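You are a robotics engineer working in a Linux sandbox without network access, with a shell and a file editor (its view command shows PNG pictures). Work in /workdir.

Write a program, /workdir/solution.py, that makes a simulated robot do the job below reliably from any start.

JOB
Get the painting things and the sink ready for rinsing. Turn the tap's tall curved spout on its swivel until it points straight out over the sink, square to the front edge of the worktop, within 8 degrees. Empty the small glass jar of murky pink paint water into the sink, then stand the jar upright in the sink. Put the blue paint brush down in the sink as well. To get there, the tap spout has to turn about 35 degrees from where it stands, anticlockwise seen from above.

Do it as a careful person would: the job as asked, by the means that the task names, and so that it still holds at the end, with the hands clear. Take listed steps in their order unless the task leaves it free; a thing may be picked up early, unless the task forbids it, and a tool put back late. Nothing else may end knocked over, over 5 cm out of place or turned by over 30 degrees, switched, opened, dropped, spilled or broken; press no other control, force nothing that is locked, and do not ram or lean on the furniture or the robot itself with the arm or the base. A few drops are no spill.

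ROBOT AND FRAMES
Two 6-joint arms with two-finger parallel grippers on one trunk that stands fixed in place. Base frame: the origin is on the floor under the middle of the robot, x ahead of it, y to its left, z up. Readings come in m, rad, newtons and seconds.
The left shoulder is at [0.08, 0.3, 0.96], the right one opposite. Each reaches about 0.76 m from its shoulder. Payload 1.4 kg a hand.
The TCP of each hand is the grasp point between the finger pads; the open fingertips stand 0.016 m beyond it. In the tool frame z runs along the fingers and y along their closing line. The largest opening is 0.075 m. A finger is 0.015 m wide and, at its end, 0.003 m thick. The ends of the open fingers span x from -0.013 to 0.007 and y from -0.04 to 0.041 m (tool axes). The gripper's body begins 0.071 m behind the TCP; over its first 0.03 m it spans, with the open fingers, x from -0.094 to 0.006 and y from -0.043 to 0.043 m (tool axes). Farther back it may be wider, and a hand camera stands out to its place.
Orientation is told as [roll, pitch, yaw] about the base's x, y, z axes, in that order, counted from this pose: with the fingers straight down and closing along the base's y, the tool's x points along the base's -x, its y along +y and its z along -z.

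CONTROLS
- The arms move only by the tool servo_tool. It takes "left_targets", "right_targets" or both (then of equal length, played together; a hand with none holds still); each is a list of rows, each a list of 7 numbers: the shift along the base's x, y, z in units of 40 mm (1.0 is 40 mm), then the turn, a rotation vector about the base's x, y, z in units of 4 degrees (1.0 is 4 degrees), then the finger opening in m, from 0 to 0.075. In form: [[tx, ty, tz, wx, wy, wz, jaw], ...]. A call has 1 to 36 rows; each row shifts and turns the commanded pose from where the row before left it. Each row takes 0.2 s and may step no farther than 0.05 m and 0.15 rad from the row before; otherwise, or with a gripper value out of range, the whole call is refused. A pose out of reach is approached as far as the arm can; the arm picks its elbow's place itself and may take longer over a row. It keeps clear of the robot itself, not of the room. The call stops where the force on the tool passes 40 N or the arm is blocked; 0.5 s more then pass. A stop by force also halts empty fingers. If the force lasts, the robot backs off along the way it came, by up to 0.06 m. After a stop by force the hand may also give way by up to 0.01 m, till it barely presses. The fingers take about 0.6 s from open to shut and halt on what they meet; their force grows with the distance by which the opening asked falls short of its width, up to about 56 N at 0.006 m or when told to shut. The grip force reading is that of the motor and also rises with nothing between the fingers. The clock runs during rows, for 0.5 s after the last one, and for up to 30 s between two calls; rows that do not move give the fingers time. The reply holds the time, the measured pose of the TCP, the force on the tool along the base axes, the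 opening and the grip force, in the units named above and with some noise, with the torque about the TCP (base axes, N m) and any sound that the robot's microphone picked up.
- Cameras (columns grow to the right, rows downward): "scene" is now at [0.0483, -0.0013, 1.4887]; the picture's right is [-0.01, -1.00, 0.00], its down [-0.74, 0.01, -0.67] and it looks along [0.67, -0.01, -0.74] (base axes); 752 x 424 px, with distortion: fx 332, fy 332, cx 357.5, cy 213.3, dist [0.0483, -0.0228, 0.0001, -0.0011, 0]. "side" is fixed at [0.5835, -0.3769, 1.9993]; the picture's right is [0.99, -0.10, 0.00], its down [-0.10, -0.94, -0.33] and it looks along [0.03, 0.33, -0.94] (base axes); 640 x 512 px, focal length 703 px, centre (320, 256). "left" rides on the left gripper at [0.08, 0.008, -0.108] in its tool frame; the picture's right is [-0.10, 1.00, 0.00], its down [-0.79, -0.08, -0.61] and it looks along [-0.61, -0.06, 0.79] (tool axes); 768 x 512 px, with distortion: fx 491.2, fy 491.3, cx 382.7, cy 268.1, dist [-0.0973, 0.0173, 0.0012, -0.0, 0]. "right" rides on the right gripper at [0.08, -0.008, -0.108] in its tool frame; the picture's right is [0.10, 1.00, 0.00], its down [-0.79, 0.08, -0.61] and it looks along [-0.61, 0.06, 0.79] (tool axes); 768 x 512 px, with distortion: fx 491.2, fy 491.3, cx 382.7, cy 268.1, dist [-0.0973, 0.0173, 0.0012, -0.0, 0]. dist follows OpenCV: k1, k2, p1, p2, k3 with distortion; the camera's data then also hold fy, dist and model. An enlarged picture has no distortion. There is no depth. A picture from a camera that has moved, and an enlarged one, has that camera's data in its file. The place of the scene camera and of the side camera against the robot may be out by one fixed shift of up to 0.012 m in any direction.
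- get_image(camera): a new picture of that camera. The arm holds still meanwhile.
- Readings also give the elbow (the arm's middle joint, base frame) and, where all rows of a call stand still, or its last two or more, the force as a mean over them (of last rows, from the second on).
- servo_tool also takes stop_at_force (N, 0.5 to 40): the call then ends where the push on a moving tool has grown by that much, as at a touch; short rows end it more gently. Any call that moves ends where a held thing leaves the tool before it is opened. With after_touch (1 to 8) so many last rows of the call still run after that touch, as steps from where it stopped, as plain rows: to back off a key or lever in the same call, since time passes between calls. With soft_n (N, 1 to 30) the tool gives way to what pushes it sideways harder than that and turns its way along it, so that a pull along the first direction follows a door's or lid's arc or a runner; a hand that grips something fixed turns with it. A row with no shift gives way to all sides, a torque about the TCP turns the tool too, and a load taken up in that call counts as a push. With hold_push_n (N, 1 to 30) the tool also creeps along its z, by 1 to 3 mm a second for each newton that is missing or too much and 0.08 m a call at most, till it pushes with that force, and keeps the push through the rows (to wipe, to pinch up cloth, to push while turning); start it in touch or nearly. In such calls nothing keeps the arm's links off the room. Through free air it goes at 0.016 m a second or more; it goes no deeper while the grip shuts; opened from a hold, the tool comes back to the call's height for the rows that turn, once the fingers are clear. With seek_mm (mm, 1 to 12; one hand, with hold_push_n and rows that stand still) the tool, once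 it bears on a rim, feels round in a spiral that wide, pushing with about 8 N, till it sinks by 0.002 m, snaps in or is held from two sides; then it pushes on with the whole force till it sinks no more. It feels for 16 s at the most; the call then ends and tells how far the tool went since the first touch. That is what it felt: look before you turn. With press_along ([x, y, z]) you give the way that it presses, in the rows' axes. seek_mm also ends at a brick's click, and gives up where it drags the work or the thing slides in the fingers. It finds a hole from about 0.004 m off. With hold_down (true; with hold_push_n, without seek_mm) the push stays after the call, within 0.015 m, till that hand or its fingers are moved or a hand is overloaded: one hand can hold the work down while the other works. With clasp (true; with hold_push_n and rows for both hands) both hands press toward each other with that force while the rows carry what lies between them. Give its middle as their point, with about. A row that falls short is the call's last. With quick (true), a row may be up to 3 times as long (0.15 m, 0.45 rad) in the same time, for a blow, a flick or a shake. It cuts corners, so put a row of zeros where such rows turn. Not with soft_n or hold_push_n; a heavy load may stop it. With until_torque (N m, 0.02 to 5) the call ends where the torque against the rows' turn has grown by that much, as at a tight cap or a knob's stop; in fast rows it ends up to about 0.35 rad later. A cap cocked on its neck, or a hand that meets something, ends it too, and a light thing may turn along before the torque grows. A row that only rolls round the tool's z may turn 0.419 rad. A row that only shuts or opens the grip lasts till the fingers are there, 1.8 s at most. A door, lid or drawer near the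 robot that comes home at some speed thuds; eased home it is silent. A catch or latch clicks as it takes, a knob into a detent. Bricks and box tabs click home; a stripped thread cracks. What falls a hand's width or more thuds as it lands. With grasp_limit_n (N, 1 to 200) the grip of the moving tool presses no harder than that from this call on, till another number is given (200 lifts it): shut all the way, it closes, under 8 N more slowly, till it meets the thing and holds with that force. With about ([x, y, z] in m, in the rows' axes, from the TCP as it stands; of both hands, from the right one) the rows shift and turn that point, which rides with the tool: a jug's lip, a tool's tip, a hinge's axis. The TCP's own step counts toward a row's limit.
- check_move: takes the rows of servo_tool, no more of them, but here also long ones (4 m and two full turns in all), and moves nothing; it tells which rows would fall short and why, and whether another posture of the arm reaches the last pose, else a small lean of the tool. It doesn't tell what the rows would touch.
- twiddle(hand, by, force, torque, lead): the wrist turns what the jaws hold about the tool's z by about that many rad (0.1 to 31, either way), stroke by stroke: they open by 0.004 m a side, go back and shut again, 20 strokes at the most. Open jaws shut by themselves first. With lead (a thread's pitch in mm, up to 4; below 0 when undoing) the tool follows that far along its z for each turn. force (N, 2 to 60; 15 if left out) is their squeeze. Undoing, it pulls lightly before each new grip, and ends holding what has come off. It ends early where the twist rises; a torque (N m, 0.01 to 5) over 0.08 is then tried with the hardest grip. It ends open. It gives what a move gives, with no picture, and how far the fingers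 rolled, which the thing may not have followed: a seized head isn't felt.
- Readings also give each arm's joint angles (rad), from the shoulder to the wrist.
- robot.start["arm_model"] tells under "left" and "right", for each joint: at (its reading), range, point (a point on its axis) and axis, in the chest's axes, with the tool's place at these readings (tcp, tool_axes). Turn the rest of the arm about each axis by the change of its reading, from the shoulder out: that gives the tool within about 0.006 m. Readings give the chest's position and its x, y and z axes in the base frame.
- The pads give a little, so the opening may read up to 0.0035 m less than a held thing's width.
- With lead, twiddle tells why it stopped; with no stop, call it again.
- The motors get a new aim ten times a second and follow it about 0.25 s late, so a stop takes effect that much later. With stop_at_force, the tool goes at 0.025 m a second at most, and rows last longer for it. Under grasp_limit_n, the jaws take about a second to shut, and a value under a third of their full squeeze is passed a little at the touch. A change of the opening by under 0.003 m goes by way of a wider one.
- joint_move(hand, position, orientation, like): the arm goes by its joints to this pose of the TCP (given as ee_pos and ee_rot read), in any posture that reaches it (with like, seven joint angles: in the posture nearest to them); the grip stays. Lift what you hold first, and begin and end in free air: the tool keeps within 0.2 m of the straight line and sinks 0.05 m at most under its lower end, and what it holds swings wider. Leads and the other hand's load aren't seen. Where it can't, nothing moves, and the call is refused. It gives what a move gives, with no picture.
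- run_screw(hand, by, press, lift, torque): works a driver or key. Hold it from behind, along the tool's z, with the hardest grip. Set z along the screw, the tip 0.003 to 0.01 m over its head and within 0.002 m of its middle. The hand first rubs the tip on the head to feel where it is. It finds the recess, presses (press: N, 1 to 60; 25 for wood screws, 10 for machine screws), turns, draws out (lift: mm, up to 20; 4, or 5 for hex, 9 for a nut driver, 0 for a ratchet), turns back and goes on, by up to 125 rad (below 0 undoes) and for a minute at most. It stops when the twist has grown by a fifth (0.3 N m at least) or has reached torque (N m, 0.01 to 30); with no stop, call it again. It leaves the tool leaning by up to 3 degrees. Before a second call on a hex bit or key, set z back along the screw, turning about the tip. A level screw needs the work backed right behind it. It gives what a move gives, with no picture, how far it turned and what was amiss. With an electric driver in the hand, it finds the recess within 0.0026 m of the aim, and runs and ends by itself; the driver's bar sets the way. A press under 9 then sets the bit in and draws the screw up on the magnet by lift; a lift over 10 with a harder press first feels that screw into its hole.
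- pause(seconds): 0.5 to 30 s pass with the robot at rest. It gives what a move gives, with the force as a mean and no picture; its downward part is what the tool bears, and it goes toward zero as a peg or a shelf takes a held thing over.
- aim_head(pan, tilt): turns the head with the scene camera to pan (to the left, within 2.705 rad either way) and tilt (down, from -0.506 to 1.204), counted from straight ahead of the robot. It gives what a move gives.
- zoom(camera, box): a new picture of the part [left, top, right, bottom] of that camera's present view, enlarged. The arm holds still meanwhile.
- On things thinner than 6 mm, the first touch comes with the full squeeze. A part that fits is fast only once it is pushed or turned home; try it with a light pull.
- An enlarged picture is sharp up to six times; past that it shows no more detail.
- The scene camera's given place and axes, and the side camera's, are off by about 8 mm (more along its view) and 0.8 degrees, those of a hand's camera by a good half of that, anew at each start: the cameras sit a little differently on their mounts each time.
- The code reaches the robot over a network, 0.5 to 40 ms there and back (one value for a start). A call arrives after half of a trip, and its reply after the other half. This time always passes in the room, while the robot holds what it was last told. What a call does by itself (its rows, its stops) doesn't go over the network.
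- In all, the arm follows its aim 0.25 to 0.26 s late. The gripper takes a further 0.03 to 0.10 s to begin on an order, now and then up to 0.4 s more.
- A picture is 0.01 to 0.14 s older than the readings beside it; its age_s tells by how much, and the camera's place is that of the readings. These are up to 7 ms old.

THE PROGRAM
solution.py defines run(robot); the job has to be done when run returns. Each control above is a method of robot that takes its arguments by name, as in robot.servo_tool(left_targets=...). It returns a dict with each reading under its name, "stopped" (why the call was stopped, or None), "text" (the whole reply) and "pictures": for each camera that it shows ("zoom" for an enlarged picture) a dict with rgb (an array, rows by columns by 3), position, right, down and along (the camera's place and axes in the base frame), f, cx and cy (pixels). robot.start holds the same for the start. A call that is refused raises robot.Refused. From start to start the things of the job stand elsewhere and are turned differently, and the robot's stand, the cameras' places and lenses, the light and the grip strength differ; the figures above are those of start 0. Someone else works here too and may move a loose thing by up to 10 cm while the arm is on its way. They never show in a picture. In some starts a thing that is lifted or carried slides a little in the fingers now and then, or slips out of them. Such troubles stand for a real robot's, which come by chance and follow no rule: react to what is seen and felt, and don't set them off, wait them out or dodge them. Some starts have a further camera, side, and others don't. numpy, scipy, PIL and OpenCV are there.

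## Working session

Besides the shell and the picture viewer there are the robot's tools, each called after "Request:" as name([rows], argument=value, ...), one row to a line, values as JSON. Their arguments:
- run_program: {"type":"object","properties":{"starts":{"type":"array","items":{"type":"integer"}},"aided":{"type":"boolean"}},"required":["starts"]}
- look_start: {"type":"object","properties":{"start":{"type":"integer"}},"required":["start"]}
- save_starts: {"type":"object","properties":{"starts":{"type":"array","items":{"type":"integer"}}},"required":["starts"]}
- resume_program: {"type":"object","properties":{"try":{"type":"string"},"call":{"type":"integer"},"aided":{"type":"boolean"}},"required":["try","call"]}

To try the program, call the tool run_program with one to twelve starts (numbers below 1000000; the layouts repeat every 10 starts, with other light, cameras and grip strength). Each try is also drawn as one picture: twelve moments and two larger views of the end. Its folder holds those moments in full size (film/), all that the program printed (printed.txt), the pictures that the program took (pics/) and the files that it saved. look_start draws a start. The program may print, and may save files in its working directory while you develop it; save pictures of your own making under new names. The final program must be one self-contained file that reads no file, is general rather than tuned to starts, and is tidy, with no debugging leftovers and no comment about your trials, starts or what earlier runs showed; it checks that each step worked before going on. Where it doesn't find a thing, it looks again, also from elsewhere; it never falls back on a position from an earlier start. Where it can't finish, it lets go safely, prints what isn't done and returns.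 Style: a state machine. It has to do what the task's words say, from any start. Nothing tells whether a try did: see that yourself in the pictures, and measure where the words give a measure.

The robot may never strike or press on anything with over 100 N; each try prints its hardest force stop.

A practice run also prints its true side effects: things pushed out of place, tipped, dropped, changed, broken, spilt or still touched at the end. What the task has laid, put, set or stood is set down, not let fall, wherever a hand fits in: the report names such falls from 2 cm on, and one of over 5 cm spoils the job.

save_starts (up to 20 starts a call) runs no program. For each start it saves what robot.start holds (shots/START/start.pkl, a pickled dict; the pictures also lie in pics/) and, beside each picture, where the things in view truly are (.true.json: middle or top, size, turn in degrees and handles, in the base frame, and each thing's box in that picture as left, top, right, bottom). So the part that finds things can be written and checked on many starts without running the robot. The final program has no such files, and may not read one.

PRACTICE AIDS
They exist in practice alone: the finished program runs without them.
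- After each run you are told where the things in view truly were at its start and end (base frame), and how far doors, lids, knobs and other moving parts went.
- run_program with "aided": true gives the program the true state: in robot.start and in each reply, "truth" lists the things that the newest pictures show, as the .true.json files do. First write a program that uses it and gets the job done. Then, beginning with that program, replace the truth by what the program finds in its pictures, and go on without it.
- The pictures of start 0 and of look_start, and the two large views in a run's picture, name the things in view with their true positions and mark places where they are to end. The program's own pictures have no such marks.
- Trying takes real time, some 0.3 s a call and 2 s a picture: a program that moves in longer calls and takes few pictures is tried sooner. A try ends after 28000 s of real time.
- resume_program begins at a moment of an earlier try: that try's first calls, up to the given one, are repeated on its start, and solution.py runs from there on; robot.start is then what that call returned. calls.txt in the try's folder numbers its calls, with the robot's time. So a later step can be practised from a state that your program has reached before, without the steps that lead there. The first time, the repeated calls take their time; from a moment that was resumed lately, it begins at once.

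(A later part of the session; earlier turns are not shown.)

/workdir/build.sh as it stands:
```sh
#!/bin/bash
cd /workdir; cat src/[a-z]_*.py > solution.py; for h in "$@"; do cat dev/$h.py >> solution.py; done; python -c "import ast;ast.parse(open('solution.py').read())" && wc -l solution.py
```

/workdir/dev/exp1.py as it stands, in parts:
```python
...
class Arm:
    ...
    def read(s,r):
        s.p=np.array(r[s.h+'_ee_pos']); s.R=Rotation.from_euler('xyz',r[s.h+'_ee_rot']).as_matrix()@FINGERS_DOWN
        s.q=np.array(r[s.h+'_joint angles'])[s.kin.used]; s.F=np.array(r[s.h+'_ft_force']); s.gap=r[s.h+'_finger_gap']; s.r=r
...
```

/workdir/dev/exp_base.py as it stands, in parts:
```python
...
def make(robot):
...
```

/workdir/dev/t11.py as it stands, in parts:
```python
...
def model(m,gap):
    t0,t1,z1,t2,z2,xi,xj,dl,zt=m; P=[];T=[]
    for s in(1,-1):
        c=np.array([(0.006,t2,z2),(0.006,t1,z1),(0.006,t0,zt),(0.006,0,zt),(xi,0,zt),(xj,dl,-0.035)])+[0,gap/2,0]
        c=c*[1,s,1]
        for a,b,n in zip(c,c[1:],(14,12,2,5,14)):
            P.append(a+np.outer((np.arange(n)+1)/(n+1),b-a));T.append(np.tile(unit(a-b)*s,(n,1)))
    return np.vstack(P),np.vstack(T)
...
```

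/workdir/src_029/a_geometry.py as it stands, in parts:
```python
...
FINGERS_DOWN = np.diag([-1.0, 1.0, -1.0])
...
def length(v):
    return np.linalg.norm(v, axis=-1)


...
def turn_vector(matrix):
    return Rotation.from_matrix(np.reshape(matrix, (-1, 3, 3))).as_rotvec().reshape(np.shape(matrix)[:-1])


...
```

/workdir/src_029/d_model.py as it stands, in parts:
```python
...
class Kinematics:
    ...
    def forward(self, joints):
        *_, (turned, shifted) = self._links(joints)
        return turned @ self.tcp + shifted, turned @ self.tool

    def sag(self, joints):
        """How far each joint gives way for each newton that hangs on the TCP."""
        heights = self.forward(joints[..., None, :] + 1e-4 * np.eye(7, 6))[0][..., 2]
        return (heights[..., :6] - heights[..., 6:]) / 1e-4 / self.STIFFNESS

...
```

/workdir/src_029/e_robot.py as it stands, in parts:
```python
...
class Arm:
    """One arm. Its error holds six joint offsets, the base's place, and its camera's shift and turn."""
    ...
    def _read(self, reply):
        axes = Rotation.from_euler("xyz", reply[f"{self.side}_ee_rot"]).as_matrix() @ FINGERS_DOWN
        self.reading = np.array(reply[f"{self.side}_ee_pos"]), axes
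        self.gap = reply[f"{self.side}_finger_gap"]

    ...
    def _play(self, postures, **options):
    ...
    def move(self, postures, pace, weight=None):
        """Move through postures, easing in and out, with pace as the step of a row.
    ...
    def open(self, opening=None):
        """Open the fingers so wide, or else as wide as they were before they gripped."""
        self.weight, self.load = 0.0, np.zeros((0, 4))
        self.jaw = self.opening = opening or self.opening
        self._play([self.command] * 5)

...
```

```bash
cd /workdir && cat src/d_model.py src/f_plans.py
```

```text
# ---------------------------------------------------------------------------------------------
# Models of the arm and of the room
# ---------------------------------------------------------------------------------------------

def palm_balls(gap):
    """Balls, in tool axes, that cover the gripper and its camera up to the roots of the fingers."""
    middle = [(0.08, 0, -0.118, 0.026), (0.04, 0, -0.122, 0.012), (-0.044, 0, -0.105, 0.033)]
    half = np.array([(-0.011, gap / 2 + 0.016, -0.058, 0.018), (-0.05, gap / 2 + 0.016, -0.06, 0.018),
                     (-0.02, 0.022, -0.078, 0.022), (-0.072, 0.022, -0.078, 0.024)])
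    return np.vstack([middle, half, half * [1, -1, 1, 1]])


def hand_balls(gap):
    finger = np.array([(-0.002, gap / 2 + 0.002, 0.009, 0.008), (-0.014, gap / 2 + 0.005, -0.022, 0.018)])
    return np.vstack([palm_balls(gap), finger, finger * [1, -1, 1, 1]])


class Kinematics:
    """Forward and closed-form inverse kinematics of one arm, in the base frame, from the robot's own model."""

    LEAST_BEND = 0.15
    STIFFNESS = np.array([80, 80, 80, 10, 10, 10])

    def __init__(self, model, chest):
        used = [i for i, axis in enumerate(model["axis"]) if np.any(axis)]
        self.at = np.array(model["at"])[used]
        self.low, self.high = np.array(model["range"])[used].T
        self.points = np.array(model["point"])[used] + chest
        self.axes = unit(np.array(model["axis"])[used])
        self.tcp = np.array(model["tcp"]) + chest
        self.tool = turn(turn_vector(np.array(model["tool_axes"]).T))
        self.base, self.shoulder, elbow, wrist, yoke, flange = self.points
        hub = flange + self.axes[5] * ((yoke - flange) @ self.axes[5])
        self.upper, self.fore, self.link = length(np.diff([self.shoulder, elbow, wrist, hub], axis=0))
        self.hub = self.tool.T @ (hub - self.tcp)
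        fingers = self.tool[:, 2]
        self.signs = np.sign([self.axes[0][2], 1, 1, 1,
                              self.axes[4] @ np.cross(fingers, self.axes[1]), self.axes[5] @ fingers])
        self.zero = self.at - self.signs * self._angles(self.tcp, self.tool)
        self.low[2] = self.zero[2] + self.LEAST_BEND
        self.link_balls = {1: balls_at(np.linspace(self.shoulder, elbow, 4)[2:], [0.04, 0.055]),
                           2: balls_at(np.linspace(elbow, wrist, 6)[1:], [0.036] * 4 + [0.046]),
                           3: balls_at([hub, hub + 1.4 * (yoke - hub)], 0.04)}

    def _angles(self, position, axes):
        hub = position + axes @ self.hub
        swing = bearing(hub - self.base)
        out, side, fingers = heading(swing), heading(swing + np.pi / 2), axes[..., 2]
        pitch = (np.arctan2((fingers * out).sum(-1), fingers[..., 2]) + np.pi / 4) % (2 * np.pi) - np.pi / 4
        yaw = np.arcsin(np.clip((fingers * side).sum(-1), -1, 1))
        roll = np.arctan2((axes[..., 0] * side).sum(-1), (axes[..., 1] * side).sum(-1))
        far = length((hub - self.base)[..., :2]) - length((self.shoulder - self.base)[:2]) - self.link * np.sin(pitch)
        high = hub[..., 2] - self.shoulder[2] - self.link * np.cos(pitch)
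        cosine = (far ** 2 + high ** 2 - self.upper ** 2 - self.fore ** 2) / (2 * self.upper * self.fore)
        bend = np.arccos(np.clip(cosine, -1, 1))
        lift = np.arctan2(far, high) - np.arctan2(self.fore * np.sin(bend), self.upper + self.fore * np.cos(bend))
        return np.stack([swing, lift, bend, pitch - lift - bend, yaw, roll], -1)

    def inverse(self, position, axes):
        return self.zero + self.signs * self._angles(position, axes)

    def slack(self, joints):
        """How far the joints are from their nearest end; a stretched elbow counts as one."""
        return np.minimum(joints - self.low, self.high - joints).min(-1)

    def _links(self, joints):
        turned, shifted = np.eye(3), np.zeros(3)
        for k, (point, axis) in enumerate(zip(self.points, self.axes)):
            step = turn((joints[..., k, None] - self.at[k]) * axis)
            turned, shifted = turned @ step, shifted + apply(turned, point - step @ point)
            yield turned, shifted

    def forward(self, joints):
        *_, (turned, shifted) = self._links(joints)
        return turned @ self.tcp + shifted, turned @ self.tool

    def sag(self, joints):
        """How far each joint gives way for each newton that hangs on the TCP."""
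        heights = self.forward(joints[..., None, :] + 1e-4 * np.eye(7, 6))[0][..., 2]
        return (heights[..., :6] - heights[..., 6:]) / 1e-4 / self.STIFFNESS

    def balls(self, joints, hand):
        """The middles and radii of balls that cover the arm, with those of the hand given in tool axes."""
        parts = {**self.link_balls, 5: balls_at(self.tcp + hand[:, :3] @ self.tool.T, hand[:, 3])}
        middles = [parts[k][:, :3] @ np.swapaxes(turned, -1, -2) + shifted[..., None, :]
                   for k, (turned, shifted) in enumerate(self._links(joints)) if k in parts]
        return np.concatenate(middles, -2), np.vstack(list(parts.values()))[:, 3]


@dataclass(eq=False)
class Room:
    """What the arms must keep clear of. A post is an upright cylinder: x, y, top and radius."""

    spout: float
    posts: list
    jar: Jar = None

    TAP_POSTS = [(TAP[0], 0, BEND_Z, TUBE_RADIUS), (TAP[0], -0.025, 1.07, 0.05)]

    def without_jar(self):
        return replace(self, jar=None)

    def distance(self, points):
        def corner(a, b):
            return np.where((a > 0) & (b > 0), np.hypot(a, b), np.maximum(a, b))

        x, y, z = np.moveaxis(points, -1, 0)
        taper = np.clip((DECK_Z - z) / (DECK_Z - FLOOR_Z), 0, 1) * (BOWL_TOP - BOWL_FLOOR)[0]
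        furniture = corner(np.maximum(inside_bowl(points, BOWL_TOP) - taper, WORKTOP_FRONT - x), z - DECK_Z)
        out = (TAP - points) @ heading(self.spout) - BEND_RADIUS
        off_tube = np.where(z > BEND_Z, np.hypot(out, z - BEND_Z) - BEND_RADIUS,
                            np.hypot(out - BEND_RADIUS, np.maximum(NOZZLE_Z + TUBE_RADIUS - z, 0)))
        spout = np.hypot(off_tube, (TAP - points) @ heading(self.spout + np.pi / 2)) - TUBE_RADIUS
        distances = [furniture, spout, z - FLOOR_Z, WORKTOP_BACK - x]
        posts = self.TAP_POSTS + self.posts + ([self.jar.post()] if self.jar else [])
        distances += [corner(np.hypot(x - a, y - b) - radius, z - top) for a, b, top, radius in posts]
        return np.min(distances, axis=0)


# ---------------------------------------------------------------------------------------------
# Planning
# ---------------------------------------------------------------------------------------------

@dataclass(eq=False)
class Way:
    """Poses for one hand to take in turn. At an ease of 1 it keeps 15 mm and 0.1 rad to spare."""

    arm: Arm
    positions: np.ndarray
    axes: np.ndarray
    ease: float
    worth: float

    def __getitem__(self, index):
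        return self.positions[index], self.axes[index]

    @property
    def possible(self):
        return self.ease > 0.4

    @property
    def first_joints(self):
        return self.arm.joints_for(*self[0])

    def shifted(self, shift):
        return replace(self, positions=self.positions + shift)

    def liked(self, more):
        return replace(self, worth=self.worth + more)

    def leading_to(self, *later):
        """The same way, judged together with those that have to follow it."""
        ways = (self, *later)
        return replace(self, ease=min(way.ease for way in ways), worth=sum(way.worth for way in ways))


def best_way(arm, room, positions, axes, hand, liking=0.0):
    """The best of many ways, given as arrays of ways by poses."""
    axes = np.broadcast_to(axes, (*positions.shape, 3))
    joints = arm.joints_for(positions, axes)
    ease = arm.model.slack(joints).min(1) / 0.1
    within = ease > 0
    if within.any():
        ease[within] = np.minimum(ease[within], arm.clearance(joints[within], room, hand).min(1) / 0.015)
    worth = liking - 4 * np.exp(-1.5 * ease) - 0.3 * np.abs(np.diff(joints, axis=1)).max((1, 2)) ** 2
    best = worth.argmax()
    return Way(arm, positions[best], axes[best], ease[best], worth[best])


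def choose(ways, purpose):
    possible = [way for way in ways if way.possible]
    if not possible:
        raise Setback(f"no hand can {purpose}")
    return max(possible, key=lambda way: way.worth)


def lookouts(arm, room, points, rng):
    """Safe postures high over the worktop, and which of the points the hand camera shows in each."""
    joints = rng.uniform([-0.3, -0.5, 0.8, -0.2, 0.7, -1.7], [0.9, 0.9, 2.2, 1.4, 2.4, 1.7], (1500, 6))
    joints = joints[(arm.clearance(joints, room, arm.hand) > 0.08) & (arm.pose_at(joints, arm.error)[0][:, 2] < 1.25)]
    free = 1.0 - arm.hidden_pixels()

    def shown(view):
        pixels = view.project(points)
        in_sight = (points[:, 2] > FLOOR_Z) | (inside_bowl(view.on_level(pixels, DECK_Z), BOWL_TOP) > 0)
        return view.shows(points, 30) & (sample(free, pixels) > 0.5) & in_sight

    return joints, np.array([shown(arm.view_at(arm.camera, posture, arm.error)) for posture in joints])


def plan_search(arm, room, rng):
    """A few postures whose pictures together show the most of the bowl, the worktop and the spout."""
    floor = np.column_stack(combinations(np.linspace(-0.15, 0.15, 13), np.linspace(-0.19, 0.19, 15), [FLOOR_Z]))
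    top = np.column_stack(combinations(np.linspace(-0.3, 0.1, 9), np.linspace(-0.6, 0.6, 25), [WORKTOP_Z]))
    spout = np.vstack([spout_line(angle) for angle in (-0.6, 0.0, 0.6)])
    joints, shown = lookouts(arm, room, np.vstack([floor, top[inside_bowl(top, BOWL_TOP) < 0], spout]), rng)
    for _ in range(4):
        best = shown.sum(1).argmax()
        shown = shown & ~shown[best]
        yield joints[best]


def plan_calibration(arm, room, rng):
    """The posture whose picture of the sink tells the most about the arm's errors."""
    joints, shown = lookouts(arm, room, SINK_OUTLINE.points, rng)

    def gain(k):
        pixels, normals = SINK_OUTLINE.in_view(arm.view_at(arm.camera, joints[k], arm.error))
        views = [arm.view_at(arm.camera, joints[k], arm.error + 1e-5 * step) for step in np.eye(15)]
        effect = np.array([((view.project(SINK_OUTLINE.points) - pixels) * normals).sum(1)[shown[k]] for view in views])
        information = np.linalg.slogdet(np.eye(15) + arm.doubt @ effect @ effect.T / 1e-9)[1]
        return information - length(joints[k] - arm.joints)

    return joints[max(np.argsort(-shown.sum(1))[:60], key=gain)]


def plan_withdrawal(arm, room):
    """Poses that draw the open fingers off whatever lies between them, upward if there is room."""
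    position, axes = arm.pose
    ways = -heading(np.radians(np.arange(-90, 91, 10)))[:, [1, 2, 0]] @ axes.T
    return best_way(arm, room, position + times([0.05, 0.075, 0.1], ways[:, None]), axes, arm.hand, ways[:, 2])


def plan_swing(arm, room):
    """Poses: before the nozzle, round it along its arc as far toward straight as the arm can, and off it."""
    skew, lean, height, short, left_over = combinations(np.radians([-15, 0, 15]), np.radians(np.arange(70, 121, 5)),
                                                        [0.014, 0.03], np.linspace(0, 0.009, 4), np.linspace(0, 0.7, 8))
    angles = np.linspace(room.spout, left_over * room.spout, 8, axis=1)[:, np.r_[0, 0:8, 7]]
    nozzle = TAP - 2 * BEND_RADIUS * heading(angles) + times(NOZZLE_Z + height[:, None], UP)
    yaw = bearing(nozzle - arm.shoulder) + skew[:, None]
    positions = nozzle - times(np.r_[0.06, np.zeros(8), 0.06] + short[:, None], heading(yaw))
    liking = -1.0 * (left_over > 0) - 2 * left_over - 200 * short - 0.1 * (np.abs(lean - np.pi / 2) + np.abs(skew))
    return best_way(arm, room, positions, tool_axes(yaw, lean[:, None]), palm_balls(OPEN), liking)


def pinch_poses(rims, yaw, side, heights, lean=PINCH_LEAN):
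    """Poses astride a jar's left (side 1) or right (-1) wall, with the fingertips at heights over the rim."""
    tips = [0.013, side * 0.028, 0] + times(heights, [0, -side * np.tan(PINCH_BANK), 1])
    axes = tool_axes(yaw, lean, side * PINCH_BANK)
    return rims + apply(turn(times(yaw, UP)), tips) - FINGERTIP * axes[..., 2], axes


def pinched_jar(side, lean=PINCH_LEAN):
    """The jar in tool axes."""
    position, axes = pinch_poses(0.0, 0.0, side, -PINCH_DEPTH, lean)
    return Jar(-position @ axes, UP @ axes)


def plan_jar_pick(arm, room, side):
    """Poses: looking down on the rim, just over it, astride the wall, and lifted."""
    rim, (yaw, steeper) = room.jar.rim, combinations(np.radians(np.arange(-120, 121, 5)), [0.3, 0.2, 0.1, 0.0])
    poses = pinch_poses(rim + times([0, 0, 0, 0.03], UP), yaw[:, None], side, [0.035, 0.018] + [-PINCH_DEPTH] * 2,
                        PINCH_LEAN - np.outer(steeper, [1, 0, 0, 0]))
    liking = 4 * steeper - 0.1 * np.abs(yaw - bearing(rim - arm.shoulder))
    return best_way(arm, room.without_jar(), *poses, hand_balls(PINCH_GAP), liking)


def plan_pour(arm, room, pick, side):
    """Poses: five that carry the jar from its pick over the bowl, and ten that tip it away from the fingers."""
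    room, jar, rng = room.without_jar(), pinched_jar(side), np.random.default_rng(0)
    hand, (position, axes) = np.vstack([hand_balls(0.01), jar.balls()]), pick[-1]

    def way(guesses):
        """A guess gives the rim's place and the swing before and after tipping, and a skew of the lip."""
        over, end = np.moveaxis(guesses[:, :8].reshape(-1, 2, 4) * [0.1, 0.15, 0.05, 1.5] + [0, 0, 1.03, 0], 1, 0)
        part = np.linspace(0.2, 1, 5)
        rims = times(1 - part, position + axes @ jar.rim) + times(part, over[:, None, :3])
        upright = turn(times(np.outer(over[:, 3], part), UP)) @ axes
        carry = arm.joints_for(rims - upright @ jar.rim, upright)
        hinge = heading(bearing(axes @ jar.rim) + np.pi / 2 + 0.5 * guesses[:, 8])
        tipped = turn(times(end[:, 3], UP)) @ turn(POUR_TILT * hinge) @ axes
        tip = np.linspace(carry[:, -1], arm.joints_for(end[:, :3] - tipped @ jar.rim, tipped), 11, axis=1)
        return np.hstack([carry, tip[:, 1:]])

    def judge(joints):
        positions, turned = arm.pose_at(joints, arm.error)
        mouth = turned @ jar.axis
        lip = positions + turned @ jar.rim + RIM_RADIUS * unit(np.cross(mouth, np.cross(mouth, UP)))
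        aim = np.minimum(inside_bowl(lip, BOWL_TOP), inside_bowl(lip + 0.06 * mouth, BOWL_TOP))
        pouring = np.minimum((aim - 0.05) / 0.035, (length(lip - positions) - 0.05) / 0.007)
        ease = np.min([arm.model.slack(joints) / 0.1, arm.clearance(joints, room, hand) / 0.015,
                       np.where(mouth[..., 2] < 0.9, pouring, np.inf)], axis=(0, 2))
        height = np.average(lip[..., 2], axis=1, weights=0.3 + np.exp(-4 * mouth[..., 2] ** 2))
        return ease, -4 * np.exp(-1.5 * ease) - 8 * height - 0.05 * np.ptp(joints, axis=1).sum(1)

    guesses = rng.uniform(-1, 1, (1500, 9))
    for rounds, keep in ((0, 200), (50, 80), (80, 1)):
        guesses = evolve(lambda crowd: judge(way(crowd))[1], guesses, rounds, rng)[:keep]
    return Way(arm, *arm.pose_at(way(guesses)[0], arm.error), *np.ravel(judge(way(guesses))))


def plan_jar_stand(arm, room, side, lean=PINCH_LEAN):
    """Poses: over a spot of the bowl's floor that leaves room for the brush, just over it, down, and off."""
    x, y, yaw = combinations(np.linspace(-0.09, 0.1, 9), np.linspace(-0.14, 0.14, 13),
                             np.radians(np.arange(-110, 111, 10)))
    foot = np.column_stack([x, y, 0 * x + FLOOR_Z])
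    flat = length(foot - DRAIN) > DRAIN_RADIUS + JAR_RADIUS + 0.014
    poses = pinch_poses(foot[flat, None] + times(JAR_HEIGHT + np.array([0.08, 0.025, 0, 0]), UP), yaw[flat, None],
                        side, [-PINCH_DEPTH] * 3 + [0.03], lean)
    liking = 2 * np.minimum(length(foot[flat] - [-0.05, 0.03, FLOOR_Z]), 0.2)
    return best_way(arm, room.without_jar(), *poses, hand_balls(PINCH_GAP), liking)


def brush_poses(middles, yaw, bank, hold, heights):
    """Poses with the fingertips at heights over brushes that lie along yaw.

    A hold gives the lean of the fingers and how far the brush's middle lies ahead of them.
    """
    lean, ahead = hold
    axes = tool_axes(yaw, lean, bank)
    tips = np.array(list(itertools.product((-0.007, FINGER_EDGE), (-0.006, 0.006), [FINGERTIP])))
    down = middles - ahead * heading(yaw) - 0.012 * axes[:, :, 2] * [1, 1, 0] - times((axes[:, 2] @ tips.T).min(1), UP)
    return down[:, None] + times(heights, UP), axes[:, None]


def plan_brush_pick(arm, room, brush, hold):
    """Poses: over the brush, just over it, round it, and lifted."""
    flip, bank = combinations([0, np.pi], np.radians(np.arange(-16, 17, 4)))
    poses = brush_poses(brush.middle, brush.direction + flip, bank, hold, [0.08, 0.02, 0, 0.04])
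    return best_way(arm, room, *poses, palm_balls(BRUSH_GAP), -8 * bank ** 2 - np.square(hold) @ [0.3, 300])


def plan_brush_lay(arm, room, hold):
    """Poses: over a free place of the bowl's floor, just over it, down, and off."""
    x, y, yaw, bank = combinations(np.linspace(-0.09, 0.06, 7), np.linspace(-0.14, 0.14, 11),
                                   np.radians(np.arange(-105, 106, 15)), np.radians(np.arange(-30, 31, 10)))
    middle = np.column_stack([x, y, 0 * x + FLOOR_Z])
    line = middle[:, None] + times(np.linspace(-0.5, 0.5, 9) * BRUSH_LENGTH, heading(yaw)[:, None])
    free = (room.distance(line + 0.03 * UP).min(1) > 0.029) & (length(middle - DRAIN) > DRAIN_RADIUS + 0.015)
    liking = -1.5 * bank ** 2 - 0.6 * (line[..., 0].min(1) < -0.045)
    poses = brush_poses(middle[free], yaw[free], bank[free], hold, [0.07, 0.018, 0, 0.06])
    return best_way(arm, room, *poses, palm_balls(BRUSH_GAP), liking[free])


def plan_brush_moves(arms, room, brush):
    """Picks of the brush, each with its lay: in the sink or, for the other hand, on the worktop between the two."""
    edge = [(WORKTOP_FRONT + DECK_FRONT) / 2, np.mean([arm.shoulder[1] for arm in arms]), WORKTOP_Z]
    grips = list(itertools.product(arms, itertools.product(BRUSH_LEANS, [0.0, 0.028])))
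    picks = [plan_brush_pick(arm, room, brush, hold) for arm, hold in grips]
    relays = [plan_brush_pick(arm, room, Brush(np.array(edge), np.pi / 2), hold) for arm, hold in grips]
    lays = [plan_brush_lay(arm, room, hold) for arm, hold in grips]
    onward = max(map(Way.leading_to, relays, lays), key=lambda way: way.worth)
    options = {pick.leading_to(lay): lay for pick, lay in zip(picks, lays)}
    options.update({pick.leading_to(relay, onward).liked(-0.5): relay for pick, relay in zip(picks, relays)})
    return options


def plan_brush_turns(arms, room, brush):
    """Strokes that push an end of the brush aside, liked by the grips they allow. Poses: over, down, across, up."""
    for end, side in itertools.product((1, -1), repeat=2):
        along, across = times([end, side], heading(brush.direction + np.array([0, np.pi / 2])))
        spot, stroke = brush.middle + 0.05 * along, times([-0.025, -0.025, 0.05, 0.04], across)
        turned = Brush(brush.middle + 0.02 * across, brush.direction + end * side * np.radians(30))
        if on_worktop(turned.middle, 0.05) and inside_bowl(turned.middle, BOWL_TOP) < -0.05:
            gain = max(way.worth for way in plan_brush_moves(arms, room, turned)) - across[0]
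            yaw, lean, bank = combinations(np.linspace(-2, 2, 17), BRUSH_LEANS, np.linspace(-0.75, 0.75, 7))
            positions, axes = brush_poses(spot, yaw, bank, (lean, 0.0), [0.06, 0, 0, 0.06])
            for arm in arms:
                yield best_way(arm, room, positions + stroke, axes, palm_balls(0.01), gain - 3 * axes[:, 0, 2, 2])
```

```bash
cd /workdir && cat dev/hooks.py; echo ------; cat dev/exp_base.py; echo ------; cat dev/exp_a.py; echo -----; cat brief.sh show.sh; ls runs | tail -30
```

```text
# ---- development hooks ----
np.set_printoptions(precision=1, suppress=True, linewidth=220)
_N = [0]; _fit = fit_rim
def _wrap(owner, name, after=None, before=None):
    f = owner[name] if isinstance(owner, dict) else getattr(owner, name)
    def g(*a, **k):
        if before: before(*a, **k)
        r = f(*a, **k)
        if after: after(r, *a, **k)
        return r
    owner.__setitem__(name, g) if isinstance(owner, dict) else setattr(owner, name, g)
class _Robot:
    def __init__(s, r): s.r = r; s.start = r.start; s.Refused = r.Refused
    def __getattr__(s, n):
        def f(**k):
            _N[0] += 1
            return getattr(s.r, n)(**k)
        return f
_KNOWN = ('t', 'text', 'pictures', 'stopped', 'chest position', 'chest axes', 'head pan, tilt', 'truth')
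def _rd(r, a, reply):
    if not hasattr(a, 'command'): return
    extra = {k: v for k, v in reply.items() if k not in _KNOWN and not k.startswith(("left_", "right_")) and "allow" not in k}
    print(f"   #{_N[0]} t{reply['t']:.0f} {a.side[0]} at", a.pose[0] * 1e3, 'miss', (a.pose[0] - a.pose_at(a.goal, a.error)[0]) * 1e3, 'qlag', ((a.command - a.joints - a.weight * a.model.sag(a.goal)) * 1e3).astype(int), ''.join('-0+'[int(d) + 1] for d in a._dir),
          'F', np.array(reply[a.side + '_ft_force']).round().astype(int), f"gap {a.gap*1e3:.1f} {reply[a.side + '_gripper_force']}", str(reply["stopped"] or "")[:70], {k: v for k, v in extra.items() if "stopped" not in k} or "")
def _pl(a, postures, **k):
    a._dir = getattr(a, '_dir', np.zeros(6))
    for d in np.diff(np.vstack([a.command, postures]), axis=0): a._dir = np.where(np.abs(d) > 3e-4, np.sign(d), a._dir)
_wrap(Arm, '_play', before=_pl)
_wrap(Arm, '_read', _rd)
for _s in State:
    if _s is not State.DONE: _wrap(Job, _s.name.lower(), before=lambda j, n=_s.name: print('==', n))
_wrap(globals(), 'calibrate', lambda r, place, im, o, e, d: print(f'   #{_N[0]} cal {len(o.points)} share {r[2]:.2f}', r[0] * 1e3, 'moved', (place(r[0]).position - place(e).position) * 1e3))
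_wrap(globals(), 'fit_rim', lambda r, v, g, s, **k: print(f'   #{_N[0]} rim', None if r is None else (r * 1e3, (r - g) * 1e3, rim_scorer(v, g, 0.0003)(r[None]) * 100)))
_wrap(globals(), 'find_brush', lambda r, v: print(f'   #{_N[0]} brush', r and (r.middle * 1e3, round(np.degrees(r.direction)))))
_wrap(globals(), 'find_spout', lambda r, v: print(f'   #{_N[0]} spout', r if r is None else round(np.degrees(r), 1)))
_wrap(globals(), 'choose', lambda r, w, p: print('   choose', p, r.arm.side, round(r.ease, 2), round(r.worth, 2), 'lean', round(np.degrees(np.arccos(-r.axes[0][2, 2]))), 'bank', round(np.degrees(np.arcsin(r.axes[0][2, 1])))))
_wrap(globals(), 'fit_brush', lambda r, v, b: print(f'   #{_N[0]} fitb', None if r is None else r * 1e3))
_wrap(globals(), 'shows_water', lambda r, v, b, m: print(f'   #{_N[0]} water', r))
_VIEWS = []
def _keep(kind):
    def f(v, *a, **k):
        d = dict(v.__dict__); d['rgb'] = cv2.imencode('.png', v.rgb)[1]; _VIEWS.append((kind, _N[0], d, [dict(x.__dict__) if isinstance(x, (Jar, Brush)) else x for x in a]))
    return f
for _n in ('fit_rim', 'find_brush', 'find_spout', 'fit_brush', 'shows_water'): _wrap(globals(), _n, before=_keep(_n))
def run(robot):
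    import pickle
    try:
        Job(_Robot(robot)).run()
    finally:
        pickle.dump(_VIEWS, open('views.pkl', 'wb'))
        print(' ' * 2500)
------

np.set_printoptions(precision=2, suppress=True, linewidth=220)
def make(robot):
    a = Arm.__new__(Arm); a.robot, a.side = robot, "right"
    a.model = Kinematics(robot.start["arm_model"]["right"] if "arm_model" in robot.start else {'at': [-0.00559, 0.13299, 0.0, 2.06123, 0.92729, 1.57795, -0.00541], 'range': [[-2.58309, 3.01942], [-1.53589, 2.05949], [0.0, 0.0], [0.03491, 3.05433], [-1.53589, 1.53589], [0.03491, 3.10669], [-2.05949, 2.05949]], 'point': [[0.06, -0.3, -0.0409], [0.08, -0.3001, 0.0], [0.08, -0.3001, 0.0], [0.115, -0.3003, 0.2617], [0.3489, -0.3016, 0.1673], [0.3899, -0.3018, 0.0942], [0.3511, -0.3019, 0.0581]], 'axis': [[0.0, 0.0, 1.0], [0.0056, 1.0, 0.0], [0.0, 0.0, 0.0], [0.0056, 1.0, 0.0], [0.0056, 1.0, 0.0], [-0.9998, 0.0056, -0.0201], [0.0201, -0.0073, -0.9998]], 'slides': [False, False, False, False, False, False, False], 'tcp': [0.3098, -0.3028, -0.0738], 'tool_axes': [[-0.9998, 0.0001, -0.0201], [0.0002, 1.0, -0.0073], [0.0201, -0.0073, -0.9998]]}, np.array(robot.start["chest position"]))
    a.error = np.array([3, -2.5, 3.6, 91.1, -12.7, 13.7, -659.1, 197.3, -2, 0,0,0,0,0,0]) / 1e3
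    a._read(robot.start); a.command = a.goal = a.joints; a.jaw = 0.0; a.weight = 0; a.load = np.zeros((0, 4)); a.trail = []
    rd = Arm._read
    def _r(s, reply):
        rd(s, reply); print("t%.1f" % reply["t"], "J", (s.joints * 1e3).astype(int), "lag", ((s.command - s.joints) * 1e3).astype(int), "F", np.round(reply["right_ft_force"]), "M", np.array(reply["right_moment"]), str(reply["stopped"] or "")[:60], reply.get("heard", ""))
    Arm._read = _r
    return a
------
def run(robot):
    a = make(robot)
    a.weight = 3.4; a.command = a.joints + np.array([0, 9, -1, 14, 16, 0]) / 1e3 + 3.4 * a.model.sag(a.joints); a.goal = a.command - 3.4 * a.model.sag(a.joints)
    rd = Arm._read
    def _r(s, reply):
        rd(s, reply); p, ax = s.model.forward(s.command); print("      off", (p - s.reading[0]) * 1e3, round(length(p - s.reading[0]) * 1e3), "rad", round(length(turn_vector(ax @ s.reading[1].T)), 3))
    Arm._read = _r
    q0, q1 = a.goal, np.array([419, 861, 751, 120, 2166, 1329]) / 1e3
    print("lead", (a.model.forward(q1 + 3.4 * a.model.sag(q1))[0] - a.model.forward(q1)[0]) * 1e3, 3400 * a.model.sag(q1))
    for part in (0.3, 0.5, 0.7, 0.85, 1.0, 0.0, 1.0, 0.0, 1.15):
        print(part)
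        try: a.move(q0 + part * (q1 - q0), a.GENTLE)
        except Setback:
            a.command = a.joints + 3.4 * a.model.sag(a.joints)
            a._play([a.command] * 5)
-----
#!/bin/bash
for d in /workdir/runs/$1*; do echo "## $(basename $d): $(grep '^==' $d/printed.txt | sed 's/== //; s/RAISE_ARMS//; s/FIND_SINK//; s/CALIBRATE//; s/SURVEY/./' | tr '\n' ' ')"; echo "   shares $(grep 'cal 342' $d/printed.txt | sed 's/.*share //; s/ .*//' | tr '\n' ' ')"; grep -v '^ \|^==' $d/printed.txt | cut -c1-150; grep -o "#[0-9]* .*{.*}" $d/printed.txt | grep -v 'stops so far' | sed 's/ at .*{/ {/' | cut -c1-150; if [ -n "$2" ]; then grep -E "$2" $d/printed.txt | sed 's/  */ /g; s/array//g; s/, dtype=float32//; s/\[ /[/g; s/[()]//g' | tr '\n' ';'; echo; fi; done
#!/bin/bash
# show.sh run [from-regex] [to-regex]
sed 's/  */ /g; s/array//g; s/, dtype=float32//; s/\[ /[/g' /workdir/runs/$1*/printed.txt | sed -n "/${2:-RAISE}/,/${3:-ZZZ}/p" | grep -v "cal 94"
027_start5
027_start8
028_start1154
028_start12209
028_start14424
028_start16635
028_start2310
028_start3365
028_start4521
028_start5576
028_start6732
028_start7787
028_start8943
028_start9998
029_start108958
029_start20170
029_start219069
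029_start31281
029_start330173
029_start42392
029_start441287
029_start53403
029_start64514
029_start75625
029_start86736
029_start97847
030_start20170
030_start31281
031_start20170
032_start20170
```

```bash
cd /workdir && bash show.sh 030_start20170 PICK_JAR ZZZ | cut -c1-200 | head -70; grep -n -i "block" runs/030_start20170/calls.txt | cut -c1-400 | head; cat runs/029_start20170/printed.txt | cut -c1-300; cat runs/029_start31281/printed.txt | cut -c1-300
```

```text
== PICK_JAR
 choose take the jar right 1.37 -8.06 lean 27 bank 15
 #58 t151 r at [-492.2 -231.3 1087.3] miss [1. -0.1 1.3] qlag [-9 0 3 2 -6 -6] --++-+ F [-1 0 0] gap 36.1 0.0 
 TEXT right joints allow a turn about the tool's z of: [2.443, -2.443]
 J [-890 -699 1896 1197 1577 6] real [-892 -700 0 1895 1199 1576 3] slack 335
 #59 t157 r at [-270.3 103.4 1055.7] miss [0.4 -2.1 1.5] qlag [3 2 2 -3 -4 0] ++---+ F [-4 -3 -2] gap 36.1 0.0 
 TEXT right joints allow a turn about the tool's z of: [2.094, -2.094]
 J [440 295 1199 1159 1317 17] real [440 297 0 1197 1162 1316 16] slack 379
 #60 rim (([-271.4, 94.9, 1005.7]), ([-2.1, 5.7, 0.7]), ([98.2]))
 #61 t162 r at [-278.3 112.8 1034. ] miss [0.7 -0.8 -1.4] qlag [2 -12 14 -16 2 7] +-+-++ F [4 2 2] gap 36.1 0.1 
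 TEXT right joints allow a turn about the tool's z of: [1.92, -2.269]
 J [476 -11 1740 627 1354 117] real [476 -10 0 1740 628 1353 117] slack 924
 #62 t166 r at [-285.1 124.4 989.8] miss [0.4 -0.3 2.3] qlag [2 -1 10 -11 4 5] +++-++ F [2 1 2] gap 36.1 0.1 
 TEXT right joints allow a turn about the tool's z of: [1.92, -2.269]
 J [517 -22 1935 423 1379 151] real [517 -23 0 1936 424 1377 150] slack 1108
 #63 t167 r at [-284.1 125.1 989.1] miss [1.3 0.3 1.6] qlag [4 -3 15 -10 9 10] +++-++ F [2 0 1] gap 36.1 0.2 
 TEXT right joints allow a turn about the tool's z of: [1.92, -2.269]
 J [517 -21 1938 414 1377 150] real [517 -23 0 1939 415 1377 150] slack 1100
 #64 t169 r at [-284.1 125.8 988.9] miss [1.4 1.1 1.4] qlag [2 -4 17 -6 6 8] +-+-++ F [4 1 3] gap 36.1 0.0 
 TEXT right joints allow a turn about the tool's z of: [1.92, -2.269]
 J [521 -22 1941 408 1384 156] real [522 -23 0 1943 407 1384 157] slack 1094
 #65 t170 r at [-283.9 126.2 988.8] miss [1.6 1.5 1.3] qlag [0 -1 13 6 3 6] +-++++ F [1 0 2] gap 36.1 0.0 
 TEXT right joints allow a turn about the tool's z of: [1.92, -2.269]
 J [523 -25 1948 398 1387 159] real [522 -26 0 1950 398 1386 159] slack 1091
 #66 t172 r at [-283.7 125.8 988.6] miss [1.8 1.1 1.2] qlag [-1 0 9 18 -1 4] -+-+-- F [2 0 2] gap 36.1 0.1 
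 TEXT right joints allow a turn about the tool's z of: [1.92, -2.269]
 J [522 -26 1950 396 1389 158] real [524 -26 0 1951 396 1389 159] slack 1094
 #67 t174 r at [-284.8 125.5 987.3] miss [0.6 0.8 -0.1] qlag [0 1 4 19 4 2] -+-+-- F [3 1 2] gap 11.8 56.5 
 TEXT right joints allow a turn about the tool's z of: [1.92, -2.269]
 J [520 -27 1955 395 1383 161] real [520 -28 0 1955 396 1382 161] slack 1094
 #68 water True
 #69 t176 r at [-284.3 126.1 1015.1] miss [1.2 1.3 -2.4] qlag [2 -4 -7 14 7 -5] ---+-- F [-1 -1 -6] gap 11.4 56.5 
 TEXT right joints allow a turn about the tool's z of: [1.92, -2.269]
 J [518 -24 1839 517 1375 161] real [518 -24 0 1838 518 1377 162] slack 1052
 #70 t184 r at [-141.2 72.4 1098.1] miss [-3.4 4. 3.6] qlag [0 14 -9 18 8 -1] -+-+++ F [-9 -4 -10] gap 11.4 56.1 
 TEXT right joints allow a turn about the tool's z of: [1.047, -2.967]
 J [436 478 864 1063 2007 916] real [436 476 0 867 1061 2007 916] slack 449
 #71 t186 r at [-136.9 71.3 1100. ] miss [0.9 2.9 5.6] qlag [0 9 -1 14 16 0] -+-+++ F [-5 -2 -7] gap 11.4 55.8 
 TEXT right joints allow a turn about the tool's z of: [1.047, -0.698]
 J [432 519 787 1111 2016 940] real [433 518 0 791 1110 2016 941] slack 381
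== EMPTY_JAR
 #72 t191 r at [48.1 129.7 1089.7] miss [-8.4 -0.4 -21.1] qlag [-1 11 -22 -76 14 16] -+--++ F [1 0 0] gap 11.3 55.8 stopped in row 24 (right hand): the arm was blocked; the commanded pos {'stops so fa
 TEXT right joints allow a turn about the tool's z of: [0.698, -0.524] | stops so far: 1 | stopped in row 24 (right hand): the arm was blocked; the commanded pose is now the measured one
 J [420 850 773 196 2152 1313] real [421 850 0 775 195 2154 1312] slack 340
EMPTY_JAR: stopped in row 24 (right hand): the arm was blocked; the commanded pose is now the measured one
== RECOVER
 #73 t199 r at [-152.6 75.2 1096.3] miss [132.9 -49.5 108.8] qlag [20 14 41 23 61 -30] +++--- F [10 5 4] gap 11.3 56.0 {'stops so far': 1}
 TEXT right joints allow a turn about the tool's z of: [1.047, -2.967] | stops so far: 1
 J [424 397 996 987 1919 864] real [424 396 0 997 988 1920 864] slack 573
 #74 t207 r at [-278.8 126.9 1016.4] miss [6.7 2.2 28.9] qlag [51 -3 86 -56 104 -52] +++--- F [3 2 -2] gap 11.3 56.6 {'stops so far': 1}
 TEXT right joints allow a turn about the tool's z of: [1.92, -2.269] | stops so far: 1
 J [468 -20 1858 468 1278 209] real [468 -21 0 1859 469 1278 209] slack 1125
 #75 t208 r at [-288.8 121.6 1005.1] miss [-3.4 -3.2 17.6] qlag [50 -4 70 -95 101 -46] +++++- F [2 0 -2] gap 11.3 56.0 {'stops so far': 1}
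 TEXT right joints allow a turn about the tool's z of: [1.92, -2.269] | stops so far: 1
 J [470 -19 1875 507 1282 202] real [469 -21 0 1878 506 1281 202] slack 1108
 #76 t211 r at [-292.8 117.3 1018.1] miss [-4. -4.3 13. ] qlag [43 0 43 -68 84 -33] -+-+-+ F [-2 -1 -6] gap 11.6 56.1 {'stops so far': 1}
 TEXT right joints allow a turn about the tool's z of: [1.745, -2.269] | stops so far: 1
 J [426 -19 1831 576 1197 236] real [426 -19 0 1831 578 1197 236] slack 1028
 #77 t213 r at [-289.9 120.1 1024.3] miss [-1.1 -1.5 19.2] qlag [42 0 58 -62 88 -40] -+-+-+ F [-1 0 -3] gap 36.3 0.1 {'stops so far': 1}
 TEXT right joints allow a turn about the tool's z of: [1.745, -2.269] | stops so far: 1
 J [427 -19 1817 570 1193 243] real [426 -19 0 1819 571 1192 243] slack 1028
 #78 t214 r at [-289.7 120.1 1024.5] miss [-0.9 -1.5 19.4] qlag [42 -1 59 -63 88 -39] -+-+-+ F [-2 0 -3] gap 36.3 0.0 {'stops so far': 1}
 TEXT right joints allow a turn about the tool's z of: [1.745, -2.269] | stops so far: 1
 J [427 -18 1815 571 1193 242] real [426 -19 0 1819 569 1192 243] slack 1028
 #79 t218 r at [-262. 84.4 1145.7] miss [2.3 1.3 31.9] qlag [40 -32 126 -62 97 -57] -+-+-- F [-4 0 -4] gap 36.3 0.1 {'stops so far': 1}
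 TEXT right joints allow a turn about the tool's z of: [1.92, -2.269] | stops so far: 1
 J [249 137 1186 1062 1012 180] real [250 136 0 1189 1061 1012 180] slack 535
== SURVEY
 #80 t224 r at [-486.6 -231.8 1118.6] miss [6.6 -0.6 32.5] qlag [126 -61 150 -66 169 36] --+++- F [0 0 -1] gap 36.3 0.2 {'stops so far': 1}
 TEXT right joints allow a turn about the tool's z of: [2.443, -2.269] | stops so far: 1
EMPTY_JAR: stopped in row 36 (right hand): the arm was blocked; the commanded pose is now the measured one
PICK_BRUSH: the fingers missed the brush
PICK_BRUSH: row 3 steps farther than a row can; nothing moved
PICK_BRUSH: row 3 steps farther than a row can; nothing moved
PICK_BRUSH: the fingers missed the brush
SURVEY: stopped in row 1 (right hand): the force on the tool passed its limit at 40 N (the readings are from after the stop); the commanded pose is now the measured one
PICK_BRUSH: stopped in row 1 (right hand): the force on the tool passed its limit at 40 N (the readings are from after the stop); the commanded pose is now the measured one
```

```bash
cd /workdir && cat runs/032_start20170/printed.txt | cut -c1-220
```

```text
lead [-3.13 -1.83 48.18] [  0.   -28.83 -20.32 -78.51   3.16  13.99]
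0.3
t188.0 J [ 429  611  783  820 2063 1055] lag [  0  -7 -22 -57  18   9] F [-6. -3. -7.] M [ 0.03 -0.05  0.06]  
      off [ 8.69  0.43 24.93] 26 rad 0.094
0.5
t190.1 J [ 427  689  775  615 2092 1132] lag [ -1 -20 -23 -61  15  12] F [-8. -4. -8.] M [ 0.09 -0.12  0.07]  
      off [ 4.98 -1.13 36.18] 37 rad 0.113
0.7
t192.2 J [ 424  743  766  424 2117 1207] lag [ -1 -10 -22 -76  15  16] F [ 2.  1. -1.] M [0.01 0.06 0.03]  
      off [ 5.25 -0.9  34.82] 35 rad 0.12
0.85
t194.7 J [ 422  804  777  339 2126 1253] lag [  -1  -21  -41 -145   24   30] F [0. 1. 0.] M [ 0.05  0.01 -0.04] stopped in row 7 (right hand): the arm was blocked; the comm 
      off [ 7.21 -1.91 67.89] 68 rad 0.228
t196.2 J [ 422  806  773  344 2126 1255] lag [  0 -29 -15 -78   5  10] F [ 1.  1. -1.] M [ 0.08  0.   -0.02]  
      off [ 1.82 -0.14 44.73] 45 rad 0.13
1.0
t198.5 J [ 419  858  773  136 2160 1323] lag [  0 -26 -42 -95   8  19] F [-11.  -5.  -6.] M [0.   0.05 0.  ]  
      off [-1.48 -2.66 61.19] 61 rad 0.176
0.0
t203.8 J [ 434  543  836 1084 2040  950] lag [ -2 -36 -62  -6   3  -5] F [-1. -0. -5.] M [ 0.16 -0.12 -0.07]  
      off [ 0.82 -1.51 41.64] 42 rad 0.102
1.0
t209.2 J [ 418  856  779  124 2157 1319] lag [  0 -24 -48 -82  11  23] F [-4. -1. -4.] M [0.   0.09 0.06]  
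      off [-1.98 -2.56 60.19] 60 rad 0.17
0.0
t214.5 J [ 432  544  838 1078 2043  950] lag [  0 -37 -64   0   0  -5] F [6. 4. 0.] M [ 0.12 -0.09 -0.05]  
      off [-0.68 -0.51 41.94] 42 rad 0.099
1.15
t220.2 J [ 417  898  787  -16 2172 1377] lag [  0 -16 -62 -93  15  24] F [-6. -3. -4.] M [-0.06  0.11  0.04]  
      off [-3.4  -4.61 64.78] 65 rad 0.189
```

```bash
cd /workdir && cat > dev/exp_b.py <<'EOF'
def jm(a, robot, q):
    p, ax = a.model.forward(q)
    rot = Rotation.from_matrix(ax @ FINGERS_DOWN.T).as_euler("xyz")
    try:
        reply = robot.joint_move(hand="right", position=p.tolist(), orientation=rot.tolist(), like=np.insert(q, 2, 0).tolist())
    except robot.Refused as e:
        print("refused", e); return
    a.command = q
    print("JM", reply["text"][-300:].replace("\n", " | "))
    a._read(reply)
def run(robot):
    a = make(robot)
    a.weight = 3.4; a.command = a.joints + np.array([0, 9, -1, 14, 16, 0]) / 1e3 + 3.4 * a.model.sag(a.joints); a.goal = a.command - 3.4 * a.model.sag(a.joints)
    rd = Arm._read
    def _r(s, reply):
        rd(s, reply); p, ax = s.model.forward(s.command); print("      off", (p - s.reading[0]) * 1e3, round(length(p - s.reading[0]) * 1e3), "rad", round(length(turn_vector(ax @ s.reading[1].T)), 3), "gap", s.gap)
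    Arm._read = _r
    print("zero rows"); a._play([a.command] * 3)
    print("joint_move to the same command"); jm(a, robot, a.command)
    print("zero rows"); a._play([a.command] * 3)
    q0, q1 = a.goal, np.array([419, 861, 751, 120, 2166, 1329]) / 1e3
    for part in (0.3, 0.0, 0.3, 0.5, 0.7, 0.85, 1.0, 0.0, 1.0, 0.0):
        print(part)
        try: a.move(q0 + part * (q1 - q0), a.GENTLE)
        except Setback:
            a.goal = q0 + part * (q1 - q0)
            jm(a, robot, a.goal + 3.4 * a.model.sag(a.goal))
            a._play([a.command] * 3)
EOF
bash build.sh exp_base exp_b
```

```text
1509 solution.py
```

Request:
resume_program(try="030_start20170", call=71, aided=true)

```text
start 20170: the program ran to its end; ended at 220 s after 13 calls; force stops 0; side effects: rinse jar is still touched; picture: runs/033_start20170/film.png
truly, at the start (base frame, m): tap spout middle [0.848, -0.155, 1.182], turned to -35.0 degrees (shut 0.0, open 60.0); rinse jar middle [0.409, -0.11, 0.958], turned 170.0 degrees; sink bowl middle [0.679, -0.2, 0.752], turned -90.0 degrees; sink bowl inside top [0.677, -0.2, 0.74], turned -90.0 degrees; blue wash brush middle [0.404, 0.121, 0.914], turned -69.0 degrees; mug middle [0.6, 0.391, 0.957], turned -60.0 degrees; cupboard door middle [0.411, 0.528, 0.515], turned to 0.0 degrees (shut 0.0, open 94.0)
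truly, at the end (base frame, m): tap spout middle [0.834, -0.199, 1.182], turned to -0.5 degrees (shut 0.0, open 60.0); rinse jar middle [0.527, -0.159, 1.06], turned 114.0 degrees; sink bowl middle [0.679, -0.2, 0.752], turned -90.0 degrees; sink bowl inside top [0.677, -0.2, 0.74], turned -90.0 degrees; blue wash brush middle [0.404, 0.121, 0.914], turned -69.0 degrees; tap lever middle [0.912, -0.26, 0.982], turned to 0.0 degrees (shut 0.0, open 40.0); plug middle [0.906, -0.01, 0.926], turned -90.0 degrees
truly, parts that move: tap spout turns from 0 (shut) to 60 (open) degrees: -35 at the start, -35 to -0.5 on the way, -0.5 at the end; cupboard door turns from 0 (shut) to 94 (open) degrees: 0 at the start, 0 to 0 on the way, 0 at the end; tap lever turns from 0 (shut) to 40 (open) degrees: 0 at the start, 0 to 0 on the way, 0 at the end
  940] lag [  0 -12 -15 -33  26   5] F [-6. -3. -7.] M [ 0.13 -0.15  0.04]  
      off [ 6.26 -1.73 17.36] 19 rad 0.069 gap 0.0116
joint_move to the same command
JM 6] | right_finger_gap: 0.0115 | right_gripper_force: 56.0 | right_joint angles: [0.433, 0.518, 0.0, 0.791, 1.108, 2.018, 0.941] | right_elbow: [0.1965, -0.2353, 1.1909] | chest position: [0.0, -0.0001, 0.96] | chest axes: [[1.0, 0.0, -0.0001], [0.0, 1.0, 0.0], [0.0001, 0.0, 1.0]] | head pan, tilt: [-0.073, 0.738]
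t187.3 J [ 433  521  784 1113 2018  940] lag [  0 -15 -10 -36  24   4] F [-4. -2. -6.] M [ 0.07 -0.16  0.06]  
      off [ 6.06 -2.03 17.36] 18 rad 0.069 gap 0.0115
zero rows
t188.4 J [ 433  518  790 1108 2016  939] lag [  0 -12 -16 -31  25   5] F [-3. -1. -5.] M [ 0.1  -0.08  0.05]  
      off [ 6.06 -2.03 17.36] 18 rad 0.068 gap 0.0115
0.3
t191.0 J [ 431  620  775  820 2066 1056] lag [ -2 -16 -15 -57  16   8] F [-7. -4. -8.] M [ 0.09 -0.1   0.08]  
      off [ 7.29 -1.07 27.03] 28 rad 0.096 gap 0.0115
0.0
t193.5 J [ 432  542  790 1102 2032  953] lag [  0 -36 -16 -24  11  -8] F [ 5.  2. -1.] M [ 0.11 -0.14 -0.01]  
      off [ 0.42 -1.91 27.44] 28 rad 0.074 gap 0.0115
0.3
t196.0 J [ 429  620  774  818 2064 1056] lag [  0 -16 -14 -55  17   8] F [-0. -0. -3.] M [ 0.04 -0.01  0.03]  
      off [ 6.59 -0.37 26.23] 27 rad 0.093 gap 0.0115
0.5
t198.1 J [ 427  692  774  611 2092 1136] lag [ -1 -23 -22 -56  14   8] F [4. 3. 0.] M [ 0.03 -0.01  0.02]  
      off [ 3.88 -1.53 36.38] 37 rad 0.108 gap 0.0115
0.7
t200.2 J [ 424  757  745  430 2116 1211] lag [ -1 -23  -2 -82  16  13] F [ 0.  0. -2.] M [0.   0.02 0.04]  
      off [ 3.25 -2.   35.12] 35 rad 0.117 gap 0.0115
0.85
t202.2 J [ 422  796  766  273 2137 1261] lag [ -1 -13 -29 -79  13  22] F [-7. -4. -5.] M [-0.04  0.06  0.06]  
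      off [ 2.71 -2.21 42.09] 42 rad 0.137 gap 0.0115
1.0
t204.1 J [ 421  840  765  121 2159 1316] lag [ -2  -7 -34 -80  10  26] F [-7. -4. -6.] M [-0.05  0.1   0.05]  
      off [ 1.12 -3.16 41.79] 42 rad 0.14 gap 0.0115
0.0
t209.4 J [ 433  541  786 1103 2034  954] lag [  0 -35 -12 -25   9  -9] F [6. 3. 1.] M [ 0.14 -0.13 -0.03]  
      off [ 0.32 -1.81 25.74] 26 rad 0.07 gap 0.0115
1.0
t214.7 J [ 420  845  764  135 2159 1324] lag [ -1 -12 -33 -94   9  18] F [-8. -4. -6.] M [-0.06  0.12  0.09]  
      off [ 0.62 -2.56 47.69] 48 rad 0.152 gap 0.0107
0.0
t220.1 J [ 431  542  776 1119 2032  956] lag [  1 -35  -2 -41  11 -11] F [-1. -0. -5.] M [ 0.13 -0.15 -0.08]  
      off [ 2.22 -0.41 24.74] 25 rad 0.076 gap 0.0107
```

```bash
cd /workdir && python - <<'EOF'
s = open('dev/exp_b.py').read()
i = s.index('    print("zero rows"); a._play')
s = s[:i] + '''    print("zero rows"); a._play([a.command] * 3)
    c = a.command
    print("untracked shift"); r = robot.servo_tool(right_targets=[[0, 0, 0.15, 0, 0.4, 0, 0]] * 4); a._read(r)
    jm(a, robot, c)
    print("zero rows"); a._play([a.command] * 3)
    print("stop by a low force limit"); r = robot.servo_tool(right_targets=[[0.1, 0, 0.15, 0, 0, 0, 0]] * 6, stop_at_force=0.5); a._read(r); print(r["stopped"])
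    jm(a, robot, a.joints + 3.4 * a.model.sag(a.joints))
    print("zero rows"); a._play([a.command] * 3)
    print("back"); a._play(np.linspace(a.command, c, 8)[1:])
    print("zero rows"); a._play([a.command] * 3)
    for k in range(3):
        jm(a, robot, a.command + np.array([0.01, -0.02, 0.02, 0.05, 0.02, 0.03]) * (-1) ** k)
'''
open('dev/exp_c.py', 'w').write(s.replace('print("JM", reply["text"][-300:].replace("\\n", " | "))', 'print("JM", reply["stopped"], reply["text"][:100].replace("\\n", " | "))'))
EOF
bash build.sh exp_base exp_c
```

```text
1510 solution.py
```

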